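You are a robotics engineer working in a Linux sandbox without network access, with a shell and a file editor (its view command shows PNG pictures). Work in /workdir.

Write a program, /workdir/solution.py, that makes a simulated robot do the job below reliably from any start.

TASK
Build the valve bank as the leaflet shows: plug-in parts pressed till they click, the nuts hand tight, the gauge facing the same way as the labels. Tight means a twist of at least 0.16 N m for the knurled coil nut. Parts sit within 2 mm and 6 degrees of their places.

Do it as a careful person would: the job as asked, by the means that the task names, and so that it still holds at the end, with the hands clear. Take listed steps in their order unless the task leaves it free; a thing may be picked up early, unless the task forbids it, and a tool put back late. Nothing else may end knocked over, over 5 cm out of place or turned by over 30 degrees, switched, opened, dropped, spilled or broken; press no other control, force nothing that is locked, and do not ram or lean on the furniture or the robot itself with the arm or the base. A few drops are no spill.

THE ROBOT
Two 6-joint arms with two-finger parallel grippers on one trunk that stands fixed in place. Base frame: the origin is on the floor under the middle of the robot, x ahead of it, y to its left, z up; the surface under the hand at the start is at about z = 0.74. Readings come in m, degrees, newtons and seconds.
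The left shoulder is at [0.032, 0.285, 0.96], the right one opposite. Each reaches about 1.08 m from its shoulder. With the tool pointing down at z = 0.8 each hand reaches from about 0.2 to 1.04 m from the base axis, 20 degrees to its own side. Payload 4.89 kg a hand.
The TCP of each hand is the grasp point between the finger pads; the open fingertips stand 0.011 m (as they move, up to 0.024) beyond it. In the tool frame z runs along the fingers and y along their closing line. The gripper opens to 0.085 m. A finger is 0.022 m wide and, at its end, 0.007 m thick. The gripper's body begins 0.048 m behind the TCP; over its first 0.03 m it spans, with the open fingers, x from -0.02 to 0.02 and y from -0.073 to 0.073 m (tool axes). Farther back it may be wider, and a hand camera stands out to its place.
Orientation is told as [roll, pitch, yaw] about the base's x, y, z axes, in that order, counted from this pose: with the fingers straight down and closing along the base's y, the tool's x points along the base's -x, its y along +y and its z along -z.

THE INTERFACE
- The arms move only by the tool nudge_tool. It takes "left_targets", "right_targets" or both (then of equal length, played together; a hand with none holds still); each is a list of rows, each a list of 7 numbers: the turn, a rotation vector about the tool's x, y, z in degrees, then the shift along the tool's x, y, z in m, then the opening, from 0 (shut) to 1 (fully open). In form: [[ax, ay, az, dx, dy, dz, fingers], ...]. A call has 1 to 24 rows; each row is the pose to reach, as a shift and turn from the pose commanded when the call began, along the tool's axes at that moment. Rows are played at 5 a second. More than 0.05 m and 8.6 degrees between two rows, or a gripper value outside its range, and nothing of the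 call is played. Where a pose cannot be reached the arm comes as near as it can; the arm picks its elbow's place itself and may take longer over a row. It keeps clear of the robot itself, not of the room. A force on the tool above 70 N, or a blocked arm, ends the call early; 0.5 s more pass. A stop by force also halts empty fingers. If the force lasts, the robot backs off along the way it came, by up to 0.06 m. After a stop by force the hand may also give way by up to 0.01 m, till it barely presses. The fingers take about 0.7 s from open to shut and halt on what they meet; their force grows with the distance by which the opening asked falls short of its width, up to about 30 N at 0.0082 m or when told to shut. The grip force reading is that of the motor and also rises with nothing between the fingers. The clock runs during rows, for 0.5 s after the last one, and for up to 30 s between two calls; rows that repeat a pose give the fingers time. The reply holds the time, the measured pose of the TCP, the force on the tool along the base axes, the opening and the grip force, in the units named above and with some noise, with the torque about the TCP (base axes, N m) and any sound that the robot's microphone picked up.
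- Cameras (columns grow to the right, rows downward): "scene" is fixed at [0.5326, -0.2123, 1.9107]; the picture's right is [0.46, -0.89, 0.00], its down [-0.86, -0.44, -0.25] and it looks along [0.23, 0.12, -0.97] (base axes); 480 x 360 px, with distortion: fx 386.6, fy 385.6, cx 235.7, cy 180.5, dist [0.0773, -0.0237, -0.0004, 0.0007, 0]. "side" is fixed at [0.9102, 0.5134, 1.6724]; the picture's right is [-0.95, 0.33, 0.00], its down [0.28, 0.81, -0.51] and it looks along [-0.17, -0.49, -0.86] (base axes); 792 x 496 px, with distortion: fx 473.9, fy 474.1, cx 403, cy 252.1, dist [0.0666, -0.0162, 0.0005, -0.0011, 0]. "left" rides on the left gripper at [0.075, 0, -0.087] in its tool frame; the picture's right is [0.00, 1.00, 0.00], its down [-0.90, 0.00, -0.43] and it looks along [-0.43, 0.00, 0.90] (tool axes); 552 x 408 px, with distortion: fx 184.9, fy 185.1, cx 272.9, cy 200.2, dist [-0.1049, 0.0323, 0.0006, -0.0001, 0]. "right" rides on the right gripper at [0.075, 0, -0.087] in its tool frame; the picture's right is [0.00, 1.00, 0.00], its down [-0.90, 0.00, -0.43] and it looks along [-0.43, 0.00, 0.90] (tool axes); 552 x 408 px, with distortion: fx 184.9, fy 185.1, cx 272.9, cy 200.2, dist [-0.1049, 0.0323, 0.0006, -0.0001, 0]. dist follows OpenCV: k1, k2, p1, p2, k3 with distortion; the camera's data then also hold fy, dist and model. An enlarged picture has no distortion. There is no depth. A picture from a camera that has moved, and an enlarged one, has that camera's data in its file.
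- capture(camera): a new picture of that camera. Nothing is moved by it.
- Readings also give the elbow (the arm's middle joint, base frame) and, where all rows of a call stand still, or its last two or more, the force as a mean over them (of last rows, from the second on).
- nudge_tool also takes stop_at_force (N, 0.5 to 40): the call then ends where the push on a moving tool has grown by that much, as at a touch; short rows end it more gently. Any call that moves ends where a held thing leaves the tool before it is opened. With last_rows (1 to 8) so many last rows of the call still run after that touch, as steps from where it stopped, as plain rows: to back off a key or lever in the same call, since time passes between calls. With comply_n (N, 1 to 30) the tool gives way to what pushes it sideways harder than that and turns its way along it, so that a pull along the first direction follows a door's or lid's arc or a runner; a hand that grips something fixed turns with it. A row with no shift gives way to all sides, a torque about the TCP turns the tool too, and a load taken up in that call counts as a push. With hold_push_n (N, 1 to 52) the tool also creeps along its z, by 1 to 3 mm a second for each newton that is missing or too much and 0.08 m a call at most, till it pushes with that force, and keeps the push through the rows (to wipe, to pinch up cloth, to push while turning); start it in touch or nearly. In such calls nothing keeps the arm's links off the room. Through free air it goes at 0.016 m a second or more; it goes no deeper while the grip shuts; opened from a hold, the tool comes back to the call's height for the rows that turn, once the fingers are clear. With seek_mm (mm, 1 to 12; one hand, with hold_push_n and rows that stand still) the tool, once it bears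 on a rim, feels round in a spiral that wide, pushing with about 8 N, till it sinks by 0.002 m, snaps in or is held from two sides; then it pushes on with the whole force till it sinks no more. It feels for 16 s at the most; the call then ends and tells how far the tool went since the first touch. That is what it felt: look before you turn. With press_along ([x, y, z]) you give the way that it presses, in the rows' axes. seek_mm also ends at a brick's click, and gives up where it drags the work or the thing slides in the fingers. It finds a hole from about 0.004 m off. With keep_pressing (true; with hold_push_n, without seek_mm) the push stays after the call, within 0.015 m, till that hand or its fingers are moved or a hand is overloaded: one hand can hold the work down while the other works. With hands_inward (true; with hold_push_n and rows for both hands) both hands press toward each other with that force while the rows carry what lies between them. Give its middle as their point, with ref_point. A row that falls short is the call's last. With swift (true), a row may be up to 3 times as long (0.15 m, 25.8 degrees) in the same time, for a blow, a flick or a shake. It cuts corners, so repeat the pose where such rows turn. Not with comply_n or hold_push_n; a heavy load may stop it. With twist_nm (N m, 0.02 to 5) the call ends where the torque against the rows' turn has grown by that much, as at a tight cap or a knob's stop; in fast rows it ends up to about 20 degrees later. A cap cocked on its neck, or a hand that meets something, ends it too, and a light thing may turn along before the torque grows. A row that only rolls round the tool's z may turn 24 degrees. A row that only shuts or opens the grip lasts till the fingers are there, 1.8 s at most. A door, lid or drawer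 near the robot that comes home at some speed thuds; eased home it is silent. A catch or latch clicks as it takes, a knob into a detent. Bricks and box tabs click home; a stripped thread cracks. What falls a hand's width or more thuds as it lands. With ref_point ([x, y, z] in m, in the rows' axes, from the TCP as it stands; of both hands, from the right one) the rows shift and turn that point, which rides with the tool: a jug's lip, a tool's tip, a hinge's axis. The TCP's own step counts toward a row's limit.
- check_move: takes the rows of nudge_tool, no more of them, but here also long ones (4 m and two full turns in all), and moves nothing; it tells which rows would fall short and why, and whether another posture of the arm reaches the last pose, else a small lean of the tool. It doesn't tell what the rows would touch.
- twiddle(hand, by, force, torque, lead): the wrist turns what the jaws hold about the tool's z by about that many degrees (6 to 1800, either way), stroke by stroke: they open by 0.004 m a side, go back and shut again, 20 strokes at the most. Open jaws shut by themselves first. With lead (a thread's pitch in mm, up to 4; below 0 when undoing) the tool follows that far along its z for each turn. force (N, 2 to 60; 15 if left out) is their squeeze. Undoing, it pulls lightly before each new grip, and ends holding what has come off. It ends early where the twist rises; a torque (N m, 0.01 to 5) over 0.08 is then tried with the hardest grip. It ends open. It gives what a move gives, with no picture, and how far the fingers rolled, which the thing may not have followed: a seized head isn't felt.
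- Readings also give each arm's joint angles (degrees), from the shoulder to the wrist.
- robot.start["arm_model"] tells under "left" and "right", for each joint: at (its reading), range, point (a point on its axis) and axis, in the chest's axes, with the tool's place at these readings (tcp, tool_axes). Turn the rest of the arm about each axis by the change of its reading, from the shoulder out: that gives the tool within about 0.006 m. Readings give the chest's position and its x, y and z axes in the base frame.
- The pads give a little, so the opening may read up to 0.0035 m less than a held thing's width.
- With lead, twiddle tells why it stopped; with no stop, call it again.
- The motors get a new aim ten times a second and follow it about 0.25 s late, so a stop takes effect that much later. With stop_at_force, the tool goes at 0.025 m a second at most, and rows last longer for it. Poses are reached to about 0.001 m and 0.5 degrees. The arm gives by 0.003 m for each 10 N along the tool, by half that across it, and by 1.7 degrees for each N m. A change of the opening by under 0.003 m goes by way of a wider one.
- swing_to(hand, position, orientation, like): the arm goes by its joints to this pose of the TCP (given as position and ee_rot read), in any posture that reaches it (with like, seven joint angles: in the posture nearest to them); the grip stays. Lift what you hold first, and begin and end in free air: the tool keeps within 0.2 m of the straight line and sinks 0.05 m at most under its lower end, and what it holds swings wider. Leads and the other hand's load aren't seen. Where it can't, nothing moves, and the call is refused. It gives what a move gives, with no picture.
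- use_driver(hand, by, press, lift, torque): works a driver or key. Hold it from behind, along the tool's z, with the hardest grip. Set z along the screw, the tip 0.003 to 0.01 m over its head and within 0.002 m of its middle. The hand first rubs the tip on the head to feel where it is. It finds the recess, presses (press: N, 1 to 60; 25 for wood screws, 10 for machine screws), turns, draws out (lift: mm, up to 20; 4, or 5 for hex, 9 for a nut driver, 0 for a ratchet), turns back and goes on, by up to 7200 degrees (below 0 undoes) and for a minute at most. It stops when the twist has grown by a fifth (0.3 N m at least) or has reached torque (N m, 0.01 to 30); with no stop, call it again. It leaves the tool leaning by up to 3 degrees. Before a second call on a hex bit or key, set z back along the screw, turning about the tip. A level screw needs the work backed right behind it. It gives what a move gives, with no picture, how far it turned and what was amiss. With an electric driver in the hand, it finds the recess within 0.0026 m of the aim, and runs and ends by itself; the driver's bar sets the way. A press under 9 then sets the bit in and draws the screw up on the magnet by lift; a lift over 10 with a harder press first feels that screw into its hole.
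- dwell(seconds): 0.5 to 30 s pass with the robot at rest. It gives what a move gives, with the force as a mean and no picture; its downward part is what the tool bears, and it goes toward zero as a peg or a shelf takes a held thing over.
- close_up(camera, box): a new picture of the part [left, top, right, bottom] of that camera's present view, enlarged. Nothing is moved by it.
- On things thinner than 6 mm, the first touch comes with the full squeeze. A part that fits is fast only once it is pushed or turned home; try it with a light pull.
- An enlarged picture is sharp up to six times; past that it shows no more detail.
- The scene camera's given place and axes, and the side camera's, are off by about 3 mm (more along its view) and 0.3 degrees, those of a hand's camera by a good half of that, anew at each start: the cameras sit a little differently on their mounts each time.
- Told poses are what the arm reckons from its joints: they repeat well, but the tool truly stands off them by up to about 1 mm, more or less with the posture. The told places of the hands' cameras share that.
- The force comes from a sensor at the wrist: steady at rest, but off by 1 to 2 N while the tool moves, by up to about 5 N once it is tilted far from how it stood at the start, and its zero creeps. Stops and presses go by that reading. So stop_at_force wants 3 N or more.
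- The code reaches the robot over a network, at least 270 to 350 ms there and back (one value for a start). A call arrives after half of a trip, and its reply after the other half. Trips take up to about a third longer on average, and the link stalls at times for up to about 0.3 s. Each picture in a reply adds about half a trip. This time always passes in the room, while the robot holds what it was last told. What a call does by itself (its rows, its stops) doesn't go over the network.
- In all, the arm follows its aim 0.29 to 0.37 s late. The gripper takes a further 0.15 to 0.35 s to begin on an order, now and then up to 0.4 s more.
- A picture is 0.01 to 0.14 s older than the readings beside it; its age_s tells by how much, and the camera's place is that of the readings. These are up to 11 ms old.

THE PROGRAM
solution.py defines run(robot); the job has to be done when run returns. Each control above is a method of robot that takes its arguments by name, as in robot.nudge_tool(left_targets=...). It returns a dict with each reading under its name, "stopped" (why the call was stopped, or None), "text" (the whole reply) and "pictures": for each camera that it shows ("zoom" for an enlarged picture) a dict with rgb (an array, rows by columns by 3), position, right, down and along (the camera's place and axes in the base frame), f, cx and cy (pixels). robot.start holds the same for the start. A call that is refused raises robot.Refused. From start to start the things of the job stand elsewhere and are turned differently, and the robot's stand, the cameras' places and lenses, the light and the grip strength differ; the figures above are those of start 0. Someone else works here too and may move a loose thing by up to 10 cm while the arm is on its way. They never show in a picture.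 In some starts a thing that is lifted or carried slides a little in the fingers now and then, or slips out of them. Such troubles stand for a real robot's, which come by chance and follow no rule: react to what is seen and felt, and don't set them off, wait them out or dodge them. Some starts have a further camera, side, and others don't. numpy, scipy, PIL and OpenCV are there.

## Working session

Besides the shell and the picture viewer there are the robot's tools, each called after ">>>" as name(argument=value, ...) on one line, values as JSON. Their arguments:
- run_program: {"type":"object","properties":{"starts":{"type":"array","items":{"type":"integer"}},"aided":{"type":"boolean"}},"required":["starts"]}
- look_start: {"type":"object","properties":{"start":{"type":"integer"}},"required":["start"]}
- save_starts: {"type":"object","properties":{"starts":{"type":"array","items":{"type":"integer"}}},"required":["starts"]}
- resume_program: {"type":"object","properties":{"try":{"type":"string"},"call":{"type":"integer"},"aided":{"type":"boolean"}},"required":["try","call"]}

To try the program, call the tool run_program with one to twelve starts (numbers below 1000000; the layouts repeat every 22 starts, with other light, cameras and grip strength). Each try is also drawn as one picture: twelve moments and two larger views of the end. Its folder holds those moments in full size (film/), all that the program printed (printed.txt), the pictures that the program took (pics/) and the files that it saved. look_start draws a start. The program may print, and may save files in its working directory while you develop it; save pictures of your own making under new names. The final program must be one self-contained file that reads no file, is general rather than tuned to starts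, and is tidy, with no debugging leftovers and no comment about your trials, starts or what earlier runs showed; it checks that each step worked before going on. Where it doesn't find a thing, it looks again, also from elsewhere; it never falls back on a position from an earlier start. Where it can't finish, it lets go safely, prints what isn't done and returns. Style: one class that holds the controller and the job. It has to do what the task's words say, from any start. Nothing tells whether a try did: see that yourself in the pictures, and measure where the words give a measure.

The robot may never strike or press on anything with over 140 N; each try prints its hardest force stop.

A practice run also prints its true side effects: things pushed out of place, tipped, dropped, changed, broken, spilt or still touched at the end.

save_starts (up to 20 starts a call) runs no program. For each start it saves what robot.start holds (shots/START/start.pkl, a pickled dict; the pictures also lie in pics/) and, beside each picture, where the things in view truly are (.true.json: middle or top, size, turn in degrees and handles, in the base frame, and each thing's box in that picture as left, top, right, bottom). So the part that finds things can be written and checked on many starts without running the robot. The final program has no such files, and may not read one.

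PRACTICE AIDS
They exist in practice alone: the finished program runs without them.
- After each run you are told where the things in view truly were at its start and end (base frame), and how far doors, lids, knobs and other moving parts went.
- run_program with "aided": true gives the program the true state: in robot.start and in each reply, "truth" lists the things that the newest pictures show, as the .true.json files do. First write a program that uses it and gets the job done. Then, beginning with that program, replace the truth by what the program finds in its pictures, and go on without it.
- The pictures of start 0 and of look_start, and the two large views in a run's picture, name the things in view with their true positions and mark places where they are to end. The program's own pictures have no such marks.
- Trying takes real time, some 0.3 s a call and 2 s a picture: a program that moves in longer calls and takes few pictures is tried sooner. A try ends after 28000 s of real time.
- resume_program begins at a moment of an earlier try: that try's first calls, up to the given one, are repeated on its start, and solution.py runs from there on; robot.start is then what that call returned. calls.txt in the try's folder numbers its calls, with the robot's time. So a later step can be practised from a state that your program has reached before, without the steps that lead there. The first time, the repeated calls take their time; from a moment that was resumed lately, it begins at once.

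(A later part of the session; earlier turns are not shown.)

```bash
cd /workdir; sed -n 361,700p src/g_job.py; sed -n 700,760p runs/029_start102/log.txt
```

```text
            goal = part.pose @ inverse(self.load.pose)
            self.settle(moved(goal, HOVER * Z), MM)
            if self.lower(moved(goal, 4 * MM * Z), 5 * MM) > 3 * MM:
                raise Trouble(f"something is in the way where the {part.kind} was to be set down")
            self.lower(moved(goal, -4 * MM * Z), MM, 3)
            part.pose = moved(part.pose, (self.tool() - goal)[:3, 3] * [1, 1, 0])
        self.let_go(move.leaving)
        part.accessible = True
        self.loose.append(part)

    def put_back(self):
        """Sets the held part down where it came from, or else on a free place, by touch."""
        load, maps = self.load, height_maps(self.things())
        places = free_places(maps, self.area)
        stops = stopovers(loose_part(load.kind, load.taken_at @ load.pose), places)
        poses = load.homes + [stop.pose for stop in sorted(stops, key=lambda stop: stop.cost)]
        low = carry(load.taken_at @ load.pose, SHAPES[load.kind].hull)[:, 2].min()
        goals = [pose @ inverse(load.pose) for pose in poses]
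        goals += [moved(load.taken_at, place - [*load.taken_at[:2, 3], low]) for place in places]
        for goal in goals:
            if reachable(self.hand, np.array([goal, hover(goal)])).all() and goal[2, 2] < -0.5:
                if tier := best_fit(maps, self.hand, [moved(goal, 3 * MM * Z)], load.grip.width):
                    self.suspects = [self.suspects[-1], (goal @ load.pose)[:3, 3]]
                    self.travel(moved(goal, HOVER * Z))
                    self.lower(moved(goal, -5 * MM * Z), 2.2 * MM, 3)
                    return self.let_go(tier.slack)
        self.travel(hover(load.taken_at))
        self.lower(load.taken_at, 2 * MM, 3)
        self.let_go(3 * MM)

    # -------- fitting

    def align(self, step):
        """The manifold's pose as it shows from where the hand is now."""
        view = self.look(self.seat(step)[:3, 3] * [1, 1, 0] + Z * (self.manifold[2, 3] + 0.01), 0.075)
        starts = [self.manifold @ shift(x * MM, y * MM) for x, y in ((0, 0), (-1, -1), (-1, 1), (1, -1), (1, 1))]
        manifold, share = best_of(self.locate(view, MANIFOLD, start, (1, 1, 1, 0.1, 0.1, 0.15), (4, 3, 2, 2))
                                  for start in starts)
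        return manifold if share > 0.6 else self.manifold

    def feel_down(self, goal, step, home):
        """Lowers the held part, giving way to what guides it sideways, till it is home or gets no farther.

        Returns the height above the goal at which it ended.
        """
        above = before = np.inf
        while above > home and not before - above < MM:
            before, above = above, self.lower(goal, step, 4)
            goal = moved(goal, ((self.tool() - goal)[:3, 3] + 0.15 * MM * self.borne()) * [1, 1, 0])
        return above

    def enter(self, step, move):
        """Brings the held part into its hole or onto its pins. Returns the tool's height for the seat."""
        kind, place = self.load.kind, inverse(self.manifold) @ move.target.pose
        entry = KINDS[kind].entry - (move.target.pose - self.seat(step))[2, 3]
        home = entry - 1.5 * MM if KINDS[kind].clicks or kind == "nut" else 2.5 * MM
        for attempt in range(3):
            self.bring(self.manifold @ place, entry + 0.016)
            goal = self.align(step) @ place @ inverse(self.load.pose)
            if self.lower(moved(goal, (entry + 3 * MM) * Z), 5 * MM) > 3 * MM:
                raise Trouble(f"something is in the way of the {kind}")
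            self.settle(moved(goal, (entry + 3 * MM) * Z))
            self.free_force = self.sense("wrist_force")
            above = self.feel_down(goal, 3 * MM if kind == "coil" else 1.2 * MM, home)
            if above > home and attempt and kind != "gasket":
                self.play([self.tool()] * 3, hold_push_n=8, seek_mm=4, press_along=(-Z @ goal[:3, :3]).tolist())
                self.check_grip()
                above = (self.tool() - goal)[2, 3]
            if above < home or self.held_fast():
                return goal[2, 3]
            self.move(moved(self.tool(), (entry + 0.016 - (self.tool() - goal)[2, 3]) * Z))
        raise Trouble(f"the {kind} doesn't go in")

    def press(self, lowest, least=-np.inf):
        """Presses down in small steps till no click is due and the least force is borne, but not too hard or deep."""
        for _ in range(16):
            if self.borne()[2] < (24 if self.clicks_due else least) and self.tool()[2, 3] > lowest:
                self.play([moved(self.tool(), -1.5 * MM * Z)] * 3)

    def press_on_top(self, step):
        """Presses a part that stands in its place home with the fingertips."""
        height, gap = KINDS[STEPS[step][0]].top
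        maps = height_maps([thing for thing in self.things() if not np.array_equal(thing[1], self.seat(step))])
        choices = grips([X, Y], gap, height * Z, 0, LEANS[:4], aside=9)
        hand, poses, _ = easiest(maps, [[self.seat(step) @ grip.pose] for grip in choices], gap * MM)
        self.use(hand)
        self.travel(moved(poses[0], HOVER * Z), gap * MM)
        goal = self.align(step) @ inverse(self.manifold) @ poses[0]
        self.settle(moved(goal, HOVER * Z))
        self.lower(moved(goal, -2 * MM * Z), 2 * MM, 4)
        self.press(goal[2, 3] - 5 * MM, 10)
        self.rise()

    def height_in_seat(self, step, pose):
        """How far above this pose the step's part stands, as seen from where the hand is."""
        kind, form = STEPS[step][0], SHAPES[STEPS[step][0]]
        pose = self.align(step) @ inverse(self.manifold) @ pose
        view = self.look_at(form, pose)
        for height in np.arange(0, KINDS[kind].entry + 2 * MM, 3 * MM):
            start = moved(pose, height * Z)
            seen, share = self.locate(view, form, start, (0.6, 0.6, 0.8, 0.5, 0.5, 2), (5, 4, 3, 2, 2))
            if share > 0.58 and length(rotation_between(pose, seen)) < 4:
                return (seen - pose)[2, 3]
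        raise Trouble(f"the {kind} isn't in its place")

    def twist_about(self, pose):
        return (self.sense("ft_torque") + np.cross((self.tool() - pose)[:3, 3], self.sense("wrist_force")))[2]

    def stroke(self, seat, poses, gap, **options):
        """Grips the nut, turns it through the poses and goes back open.

        Returns the twist that was left on the nut at the end, and whether the turn was stopped by its twist.
        """
        def reached():
            return np.argmin([length(rotation_between(self.tool(), pose)) for pose in poses[:-1]])

        self.settle(poses[0], 0.8 * MM)
        self.fingers(0)
        if abs(self.sense("finger_gap") - NUT_WIDTH) > 4 * MM:
            raise Trouble("the nut isn't between the fingers")
        firm = "torque" in str(self.play(poses[1:], **options))
        if firm:  # The wrist swings back after such a stop, and the nut must not be left with a turn that way.
            onward = poses[reached() + 1:][:4]
            self.play(straight(self.tool(), onward[0]) + onward[1:])
        twist = self.twist_about(seat)
        self.fingers(gap)
        twist -= self.twist_about(seat)
        self.play(poses[reached()::-1])
        return twist, firm

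    def screw_down(self, step):
        """Turns the nut down stroke by stroke till it takes more than the twist asked for.

        Returns False if it only spins, with no hold on the thread.
        """
        seat = self.seat(step)
        hand, poses, slack = widest_stroke(height_maps(self.fixed(step) + things_of(self.loose)), seat)
        gap, sweep = NUT_WIDTH + 2 * slack, ROW_TURN * (len(poses) - 1)
        self.use(hand)
        self.travel(moved(poses[0], 0.025 * Z), gap)
        correction = self.align(step) @ inverse(self.manifold)
        poses = [moved(correction @ pose, Z * (MM + LEAD * ROW_TURN / 360 * (len(poses) - number)))
                 for number, pose in enumerate(poses)]
        if self.lower(poses[0], 4 * MM) > 2 * MM:
            raise Trouble("the fingers touch something on the way to the nut")
        options, twists = dict(hold_push_n=3, press_along=(-Z @ poses[0][:3, :3]).tolist()), [0]
        for _ in range(int(3200 / sweep) + 6):
            twist, firm = self.stroke(seat, poses, gap, **options)
            twists.append(max(twist, 1.3 * TIGHT * firm))
            if min(twists[-2:]) > 1.25 * TIGHT or min(twists[-6:]) > 0.65 * TIGHT and max(twists[-6:]) > TIGHT:
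                if twist < 1.5 * TIGHT:  # Fingers that slip this early still take the nut a little farther each time.
                    for _ in range(int(np.ceil(600 / sweep))):
                        self.stroke(seat, poses, gap)
                self.rise()
                return True
            options = dict(twist_nm=1.3 * TIGHT)
        self.fingers(0)
        if self.held_fast():
            raise Trouble("the nut doesn't get tight")
        self.lower(poses[0], 2 * MM)
        self.fingers(gap)
        self.rise()
        return False

    def install(self, step, move):
        self.suspects.append(self.seat(step)[:3, 3])
        if KINDS[self.load.kind].clicks:
            self.clicks_due = 1
            self.press(self.enter(step, move) - 2 * MM)
        else:
            self.enter(step, move)
        if self.load.kind == "nut":
            self.relieve(2)
            start, axis = self.tool(), (self.tool() @ self.load.pose)[:3, 3]
            self.play([turned(start, -Z * angle, axis) for angle in np.arange(7.5, 91, 7.5)],
                      hold_push_n=3, press_along=(-Z @ start[:3, :3]).tolist())
        self.let_go(move.leaving)
        self.pressed_again = False
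        self.secure(step, self.seat(step))

    def secure(self, step, pose, in_sight=True):
        """Finishes a part that stands at its seat and makes sure that it sits there and that all around is latched."""
        kind, self.fitted = STEPS[step][0], step + 1
        try:
            if kind == "nut" and not self.screw_down(step):
                self.fitted = step
                return self.loose.append(loose_part(kind, flipped(kind, pose), one_way=True))
            if kind != "nut" and not in_sight:
                self.press_on_top(step)
            for attempt in range(3):
                if self.height_in_seat(step, pose) < 1.4 * MM:
                    break
                if attempt == 2:
                    raise Trouble(f"the {kind} doesn't go home")
                self.press_on_top(step)
            for other in topmost(step)[:3]:
                if self.clicks_due:
                    self.press_on_top(other)
            if self.clicks_due and KINDS[kind].clicks:
                raise Trouble(f"the {kind} hasn't clicked")
        except (Trouble, self.robot.Refused):
            self.fitted = step
            self.loose.append(loose_part(kind, pose, tumbled=True))
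            raise

    # -------- the job

    def plan_for(self, part, goals, things, spare=True):
        maps, tools = height_maps(things), {hand: self.tool(hand) for hand in SIDES}
        between = stopovers(part, free_places(maps, self.area), self.seat(len(STEPS) - 1))
        attempt = partial(plan, maps, part, goals, between, tools, self.failures)
        return attempt() or (attempt(spare=True) if spare else None)

    def shift_aside(self, part):
        """Sets a part down where it is in no one's way and the finished bank isn't in its way."""
        places = free_places(height_maps(self.fixed(len(STEPS)) + things_of(self.loose)), self.area)
        goals = stopovers(part, places)
        move = self.plan_for(part, goals, self.things(but=part)) if goals else None
        if move and self.take(move):
            self.set_down(move)
        return move is not None

    def hemmed_in(self, kind):
        """A part of another kind that lies on the manifold, or one that the bank would fence in by its step."""
        for part in self.loose:
            if not part.accessible and length((part.pose - self.manifold)[:2, 3]) < 0.3:
                step = max(number for number, (other, _) in enumerate(STEPS) if other == part.kind)
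                later = dict(STEPS[step + 1:])
                things = self.fixed(step) + things_of(other for other in self.loose if other.kind in later)
                if (part.kind != kind if self.on_manifold(part)
                        else not self.plan_for(part, seatings(part.kind, self.seat(step)), things, spare=False)):
                    return part
                part.accessible = True
        return None

    def advance(self, step):
        """Makes one move toward the step."""
        kind = STEPS[step][0]
        if all(part.kind != kind for part in self.loose):
            self.search_widely()
        parts = [part for part in self.loose if part.kind == kind]
        if not parts:
            raise LookupError(f"no {kind} is to be seen")
        for part in parts:
            pose = stands_at(part, self.seat(step))
            if pose is not None and (kind == "nut" or not self.pressed_again):
                self.loose = [other for other in self.loose if other is not part]
                self.pressed_again, self.suspects = True, [pose[:3, 3]]
                return self.secure(step, pose, in_sight=False)
        if hemmed := self.hemmed_in(kind):
            if self.shift_aside(hemmed):
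                return
            hemmed.accessible = True
        parts = [part for part in parts if self.on_manifold(part) or part.one_way] or parts
        goals = seatings(kind, self.seat(step))
        moves = [self.plan_for(part, goals, self.things(but=part)) for part in parts]
        move = min(filter(None, moves), key=lambda move: move.cost, default=None)
        if move is None:
            self.make_room(parts[0], goals)
        elif self.take(move):
            finish = partial(self.install, step) if move.target.seat else self.set_down
            finish(move)

    def make_room(self, part, goals):
        """Moves a neighbour out of the way of a part that the fingers can't get round, or else the part itself."""
        def distance(other):
            return length(carry(other.pose, SHAPES[other.kind].middle) - carry(part.pose, SHAPES[part.kind].middle))

        near = [other for other in sorted(self.loose, key=distance) if 0 < distance(other) < 0.15]
        rest = self.fixed() + things_of(other for other in self.loose if distance(other) >= 0.15)
        if not (near and self.plan_for(part, goals, rest) and any(map(self.shift_aside, near))):
            self.drag(part)

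    def drag(self, part):
        """Draws a part out of a tight spot with the fingertips pressed lightly on its top."""
        middle = carry(part.pose, SHAPES[part.kind].middle)
        self.suspects, found = [middle], plan_drag(self.things(but=part), part, self.drags)
        if found is None:
            raise Trouble(f"the hands can't get at the {part.kind}")
        hand, poses, way = found
        self.drags.append((middle, way))
        self.use(hand)
        self.travel(hover(poses[0]), 0)
        if self.lower(moved(poses[0], -4 * MM * Z), 2 * MM, 3, gate(poses[0])) > 9 * MM:
            raise Trouble(f"the fingers touch something on the way to the {part.kind}")
        self.move(moved(self.tool(), Z * 0.3 * MM * (self.borne()[2] - 6)))
        self.play([moved(self.tool(), (pose - poses[0])[:3, 3]) for pose in poses[1:]], stop_at_force=12)
        self.rise()
        self.suspects = [middle + way]
        self.take_stock()

    def withdraw(self):
        """Frees the hand: what it holds is put back unless it is fast, and it leaves upward."""
        if self.load and self.held_fast():
            self.let_go(4 * MM)
        elif self.load:
            self.move(moved(self.tool(), 0.015 * Z))
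            self.put_back()
        elif self.tool()[2, 3] < TABLE + 0.16:
            self.fingers(self.sense("finger_gap") + 6 * MM * (self.sense("gripper_force") > 5))
            self.rise()

    def complete(self, step):
        """Works at a step till it is done, taking stock after each mishap."""
        kind, shaken = STEPS[step][0], False
        self.clicks_due, self.pressed_again, self.failures = int(KINDS[kind].clicks), False, []
        for _ in range(30):
            try:
                if shaken:
                    self.withdraw()
                    self.take_stock()
                    shaken = False
                self.advance(step)
            except (Trouble, self.robot.Refused) as trouble:
                print(f"Step {step + 1}, {kind}: {trouble}")
                self.failures.append((self.hand, self.tool()))
                shaken = True
            if self.fitted > step or len(self.failures) > 10:
                break
        if self.fitted <= step:
            raise LookupError(f"the {kind} can't be fitted")

    def run(self):
        try:
            self.survey()
            for step in range(len(STEPS)):
                self.complete(step)
        except (LookupError, Trouble, self.robot.Refused) as trouble:
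            print(f"Stopped: {trouble}")
        for finish in (self.withdraw, lambda: self.travel(PARKED[self.hand])):
            with suppress(Trouble, self.robot.Refused):
                finish()
        undone = [kind for kind, _ in STEPS[self.fitted:]]
        print("Not done: " + ", ".join(undone) if undone else "The valve bank is built.")


def run(robot):
    Assembler(robot).run()
  #555 1269s stroke<screw_down<secure r [ 849.8 -199.9  855.1] [ 0.2  0.  88. ] F [ 0.4 -0.9 -0.8] Tz 0.0 gap 36.0 0.1  
  #556 1271s fingers<stroke<screw_down r [ 849.9 -200.   855.2] [ 0.2  0.  87.9] F [ 1.  -1.  -0.5] Tz -0.05 gap 25.8 28.6  
  #557 1272s stroke<screw_down<secure r [ 849.8 -200.   855.3] [-0.2 -0.1 86. ] F [-0.4 -1.3 -0.4] Tz -0.21 gap 25.8 28.1  stopped in row 2 (right hand): the torque grew by the amount asked; the commanded pose is now the measured one
  #558 1274s stroke<screw_down<secure r [ 850.2 -198.9  855.6] [ 0.   0.1 56.5] F [ 0.4 -1.3  0. ] Tz 0.19 gap 25.8 28.7  
    twist 0.190
  #559 1275s fingers<stroke<screw_down r [ 850.2 -198.9  855.5] [ 0.   0.1 56.4] F [ 0.3 -1.  -1. ] Tz 0.02 gap 36.0 0.0  
    twist 0.020
  #560 1277s stroke<screw_down<secure r [ 849.5 -199.9  855.3] [ 0.   0.1 88. ] F [ 0.5 -0.5 -0.8] Tz -0.02 gap 36.0 0.0  
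  #561 1279s fingers<stroke<screw_down r [ 849.6 -199.9  855.5] [ 0.   0.1 87.8] F [ 0.9 -0.7 -0.9] Tz -0.05 gap 25.8 29.2  
  #562 1284s stroke<screw_down<secure r [ 849.7 -199.3  855.3] [ -0.1  -0.1 -87.8] F [ 1.  -0.3 -0.5] Tz 0.22 gap 25.8 28.8  
    twist 0.220
  #563 1286s fingers<stroke<screw_down r [ 849.7 -199.3  855.3] [ -0.1  -0.1 -87.9] F [ 0.3 -0.7 -0.6] Tz -0.01 gap 35.7 0.0  
    twist -0.010
  #564 1291s stroke<screw_down<secure r [ 849.8 -199.2  855.1] [ 0.2 -0.2 87.6] F [ 0.5 -1.  -0.7] Tz -0.01 gap 35.7 0.0  
  #565 1293s fingers<stroke<screw_down r [ 849.8 -199.2  855.1] [ 0.1 -0.2 87.5] F [ 0.4 -0.9 -0.5] Tz -0.05 gap 25.8 28.4  
  #566 1298s stroke<screw_down<secure r [ 849.7 -199.5  855.6] [  0.1  -0.2 -87.5] F [ 0.4 -0.5  1.7] Tz 0.15 gap 25.8 28.8  
    twist 0.150
  #567 1300s fingers<stroke<screw_down r [ 849.6 -199.6  855.1] [  0.   -0.2 -88.1] F [ 0.4 -1.1 -0.8] Tz -0.01 gap 35.7 0.2  
    twist -0.009
  #568 1305s stroke<screw_down<secure r [ 849.7 -199.5  855.3] [-0.3 -0.2 88. ] F [ 0.5 -1.1 -0.6] Tz -0.01 gap 35.7 0.0  
  #569 1307s fingers<stroke<screw_down r [ 849.6 -199.5  855.5] [-0.3 -0.2 87.9] F [ 0.1 -1.2 -0.3] Tz -0.01 gap 25.8 28.7  
  #570 1312s stroke<screw_down<secure r [ 849.8 -199.5  855.5] [ -0.1   0.  -87.9] F [-0.2 -0.8 -0.7] Tz 0.18 gap 25.8 29.0  
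    twist 0.180
  #571 1314s fingers<stroke<screw_down r [ 849.8 -199.5  855.5] [ -0.1   0.  -88. ] F [ 0.2 -1.1 -0.7] Tz -0.02 gap 36.0 0.1  
    twist -0.020
  #572 1319s stroke<screw_down<secure r [ 849.8 -199.5  855.2] [ 0.2  0.  87.9] F [ 0.3 -1.4 -0.9] Tz -0.01 gap 36.0 0.1  
  #573 1321s fingers<stroke<screw_down r [ 849.8 -199.6  855.1] [ 0.1  0.  87.8] F [ 0.5 -1.5 -0.5] Tz 0.01 gap 25.8 28.7  
  #574 1326s stroke<screw_down<secure r [ 849.8 -199.1  855.5] [  0.2  -0.1 -87.8] F [ 0.4 -0.6 -0.7] Tz 0.17 gap 25.8 28.7  
    twist 0.170
  #575 1328s fingers<stroke<screw_down r [ 849.8 -199.1  855.5] [  0.2  -0.1 -87.8] F [ 0.5 -1.2 -0.7] Tz 0.0 gap 36.0 0.0  
    twist 0.000
  #576 1333s stroke<screw_down<secure r [ 849.9 -199.2  855.7] [ 0.   0.1 87.6] F [ 0.4 -1.1 -0.6] Tz -0.02 gap 36.0 0.2  
  #577 1335s rise<screw_down<secure r [ 849.7 -199.2  900.1] [ 0.   0.1 87.5] F [ 0.5 -0.8 -0.8] Tz 0.0 gap 36.0 0.0  
    fit#578 manifold 0.94 [ 849.6 -170.3  768.3] d [-0.6  0.4  0.3] [ 0. -0. -0.]
    fit#578 manifold 0.94 [ 849.6 -170.4  768.3] d [0.4 1.3 0.3] [ 0. -0. -0.]
    fit#579 nut 0.58 [ 849.5 -199.4  828.2] d [-0.1 -0.   0.9] [-0.1  0.  -0.2]
    fit#579 nut 0.67 [ 849.5 -200.1  829.6] d [-0.  -0.7 -0.7] [-0.   0.  -0.1]
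HEIGHT nut 2.3 due 0
  #580 1338s fingers<travel<press_on_top r [ 849.7 -199.1  900. ] [ 0.   0.1 87.5] F [ 0.6 -1.2 -1. ] Tz 0.0 gap 7.5 0.1  
  #581 1342s travel<press_on_top<secure r [ 850.4 -199.9  908.4] [0.  0.1 0. ] F [ 0.4 -1.  -1.2] Tz -0.04 gap 7.5 0.0  
    fit#582 manifold 0.96 [ 849.5 -170.6  767.9] d [-0.7  0.1 -0.1] [0.  0.  0.1]
    fit#582 manifold 0.96 [ 849.5 -170.6  767.9] d [ 0.3 -0.9 -0.1] [0.  0.  0.1]
  #583 1344s move<settle<press_on_top r [ 850.4 -199.9  908.4] [0.  0.1 0.1] F [ 0.6 -1.  -1. ] Tz -0.04 gap 7.5 0.1  
  #584 1346s move<settle<press_on_top r [ 849.5 -200.   908.6] [0.  0.1 0.1] F [ 0.7 -0.8 -1.1] Tz -0.03 gap 7.5 0.1  
  #585 1352s lower<press_on_top<secure r [ 849.2 -199.4  863.7] [-0.1  0.1  0.1] F [ 0.5 -1.1  0.1] Tz 0.0 gap 7.5 0.0  stopped in row 24 (right hand): the force on the tool changed by as much as was asked; the commanded pose now 
  #586 1353s press<press_on_top<secure r [ 849.2 -199.4  863.7] [-0.1  0.   0.1] F [ 0.5 -1.1  2. ] Tz 0.01 gap 7.5 0.5  
  #587 1355s press<press_on_top<secure r [ 849.2 -199.2  863.7] [-0.2  0.   0.1] F [-0.5 -1.9  5.5] Tz -0.01 gap 8.2 0.1  
  #588 1356s press<press_on_top<secure r [ 849.2 -199.3  863.6] [-0.1  0.   0.1] F [-1.1 -1.3  7.5] Tz -0.02 gap 8.2 0.5  
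  #589 1358s press<press_on_top<secure r [ 849.3 -199.4  863.6] [-0.1  0.   0.1] F [-1.7 -1.3 11. ] Tz -0.02 gap 8.2 0.1  
  #590 1359s rise<press_on_top<secure r [ 849.3 -199.3  902.5] [0.  0.1 0.1] F [ 0.6 -0.9 -1. ] Tz -0.02 gap 7.5 0.2  
    fit#591 manifold 0.95 [ 849.7 -170.5  768. ] d [-0.4  0.2  0. ] [0.  0.  0.1]
    fit#591 manifold 0.96 [ 849.7 -170.6  768.1] d [0.6 1.1 0.1] [0.  0.  0.1]
    fit#592 nut 0.64 [ 849.9 -199.7  827.1] d [ 0.1 -0.1  0.1] [0.  0.1 0. ]
HEIGHT nut 0.1 due 0
STEP 15 silencer #592 real 2124s
TAKE after #592 silencer right [ 767.8 -498.2  740. ] -> [ 872.  -318.7  757. ] seat tilt 0>0 w15 gc0.0 slack 6.0 6.0 cost 1.11 1
  #593 1363s fingers<travel<take r [ 849.3 -199.3  902.5] [0.  0.1 0.1] F [ 0.6 -0.9 -0.7] Tz -0.02 gap 26.9 0.1  
  #594 1367s travel<take<advance r [ 766.7 -497.5  828.4] [ 0.3 -0.1  0.1] F [ 0.8 -0.7 -0.6] Tz 0.0 gap 26.9 0.0  
  #595 1368s move<settle<travel r [ 767.6 -498.3  829.8] [-0.3 -0.2  0.1] F [ 0.6 -1.  -0.5] Tz -0.02 gap 26.9 0.1  
    fit#596 silencer 0.56 [ 768.3 -498.4  739.9] d [ 0.5 -0.3 -0.1] [0.  0.  2.4]
    fit#596 silencer 0.88 [ 768.4 -498.4  739.7] d [ 0.6 -0.2 -0.3] [ 0.   0.  10.9]
```

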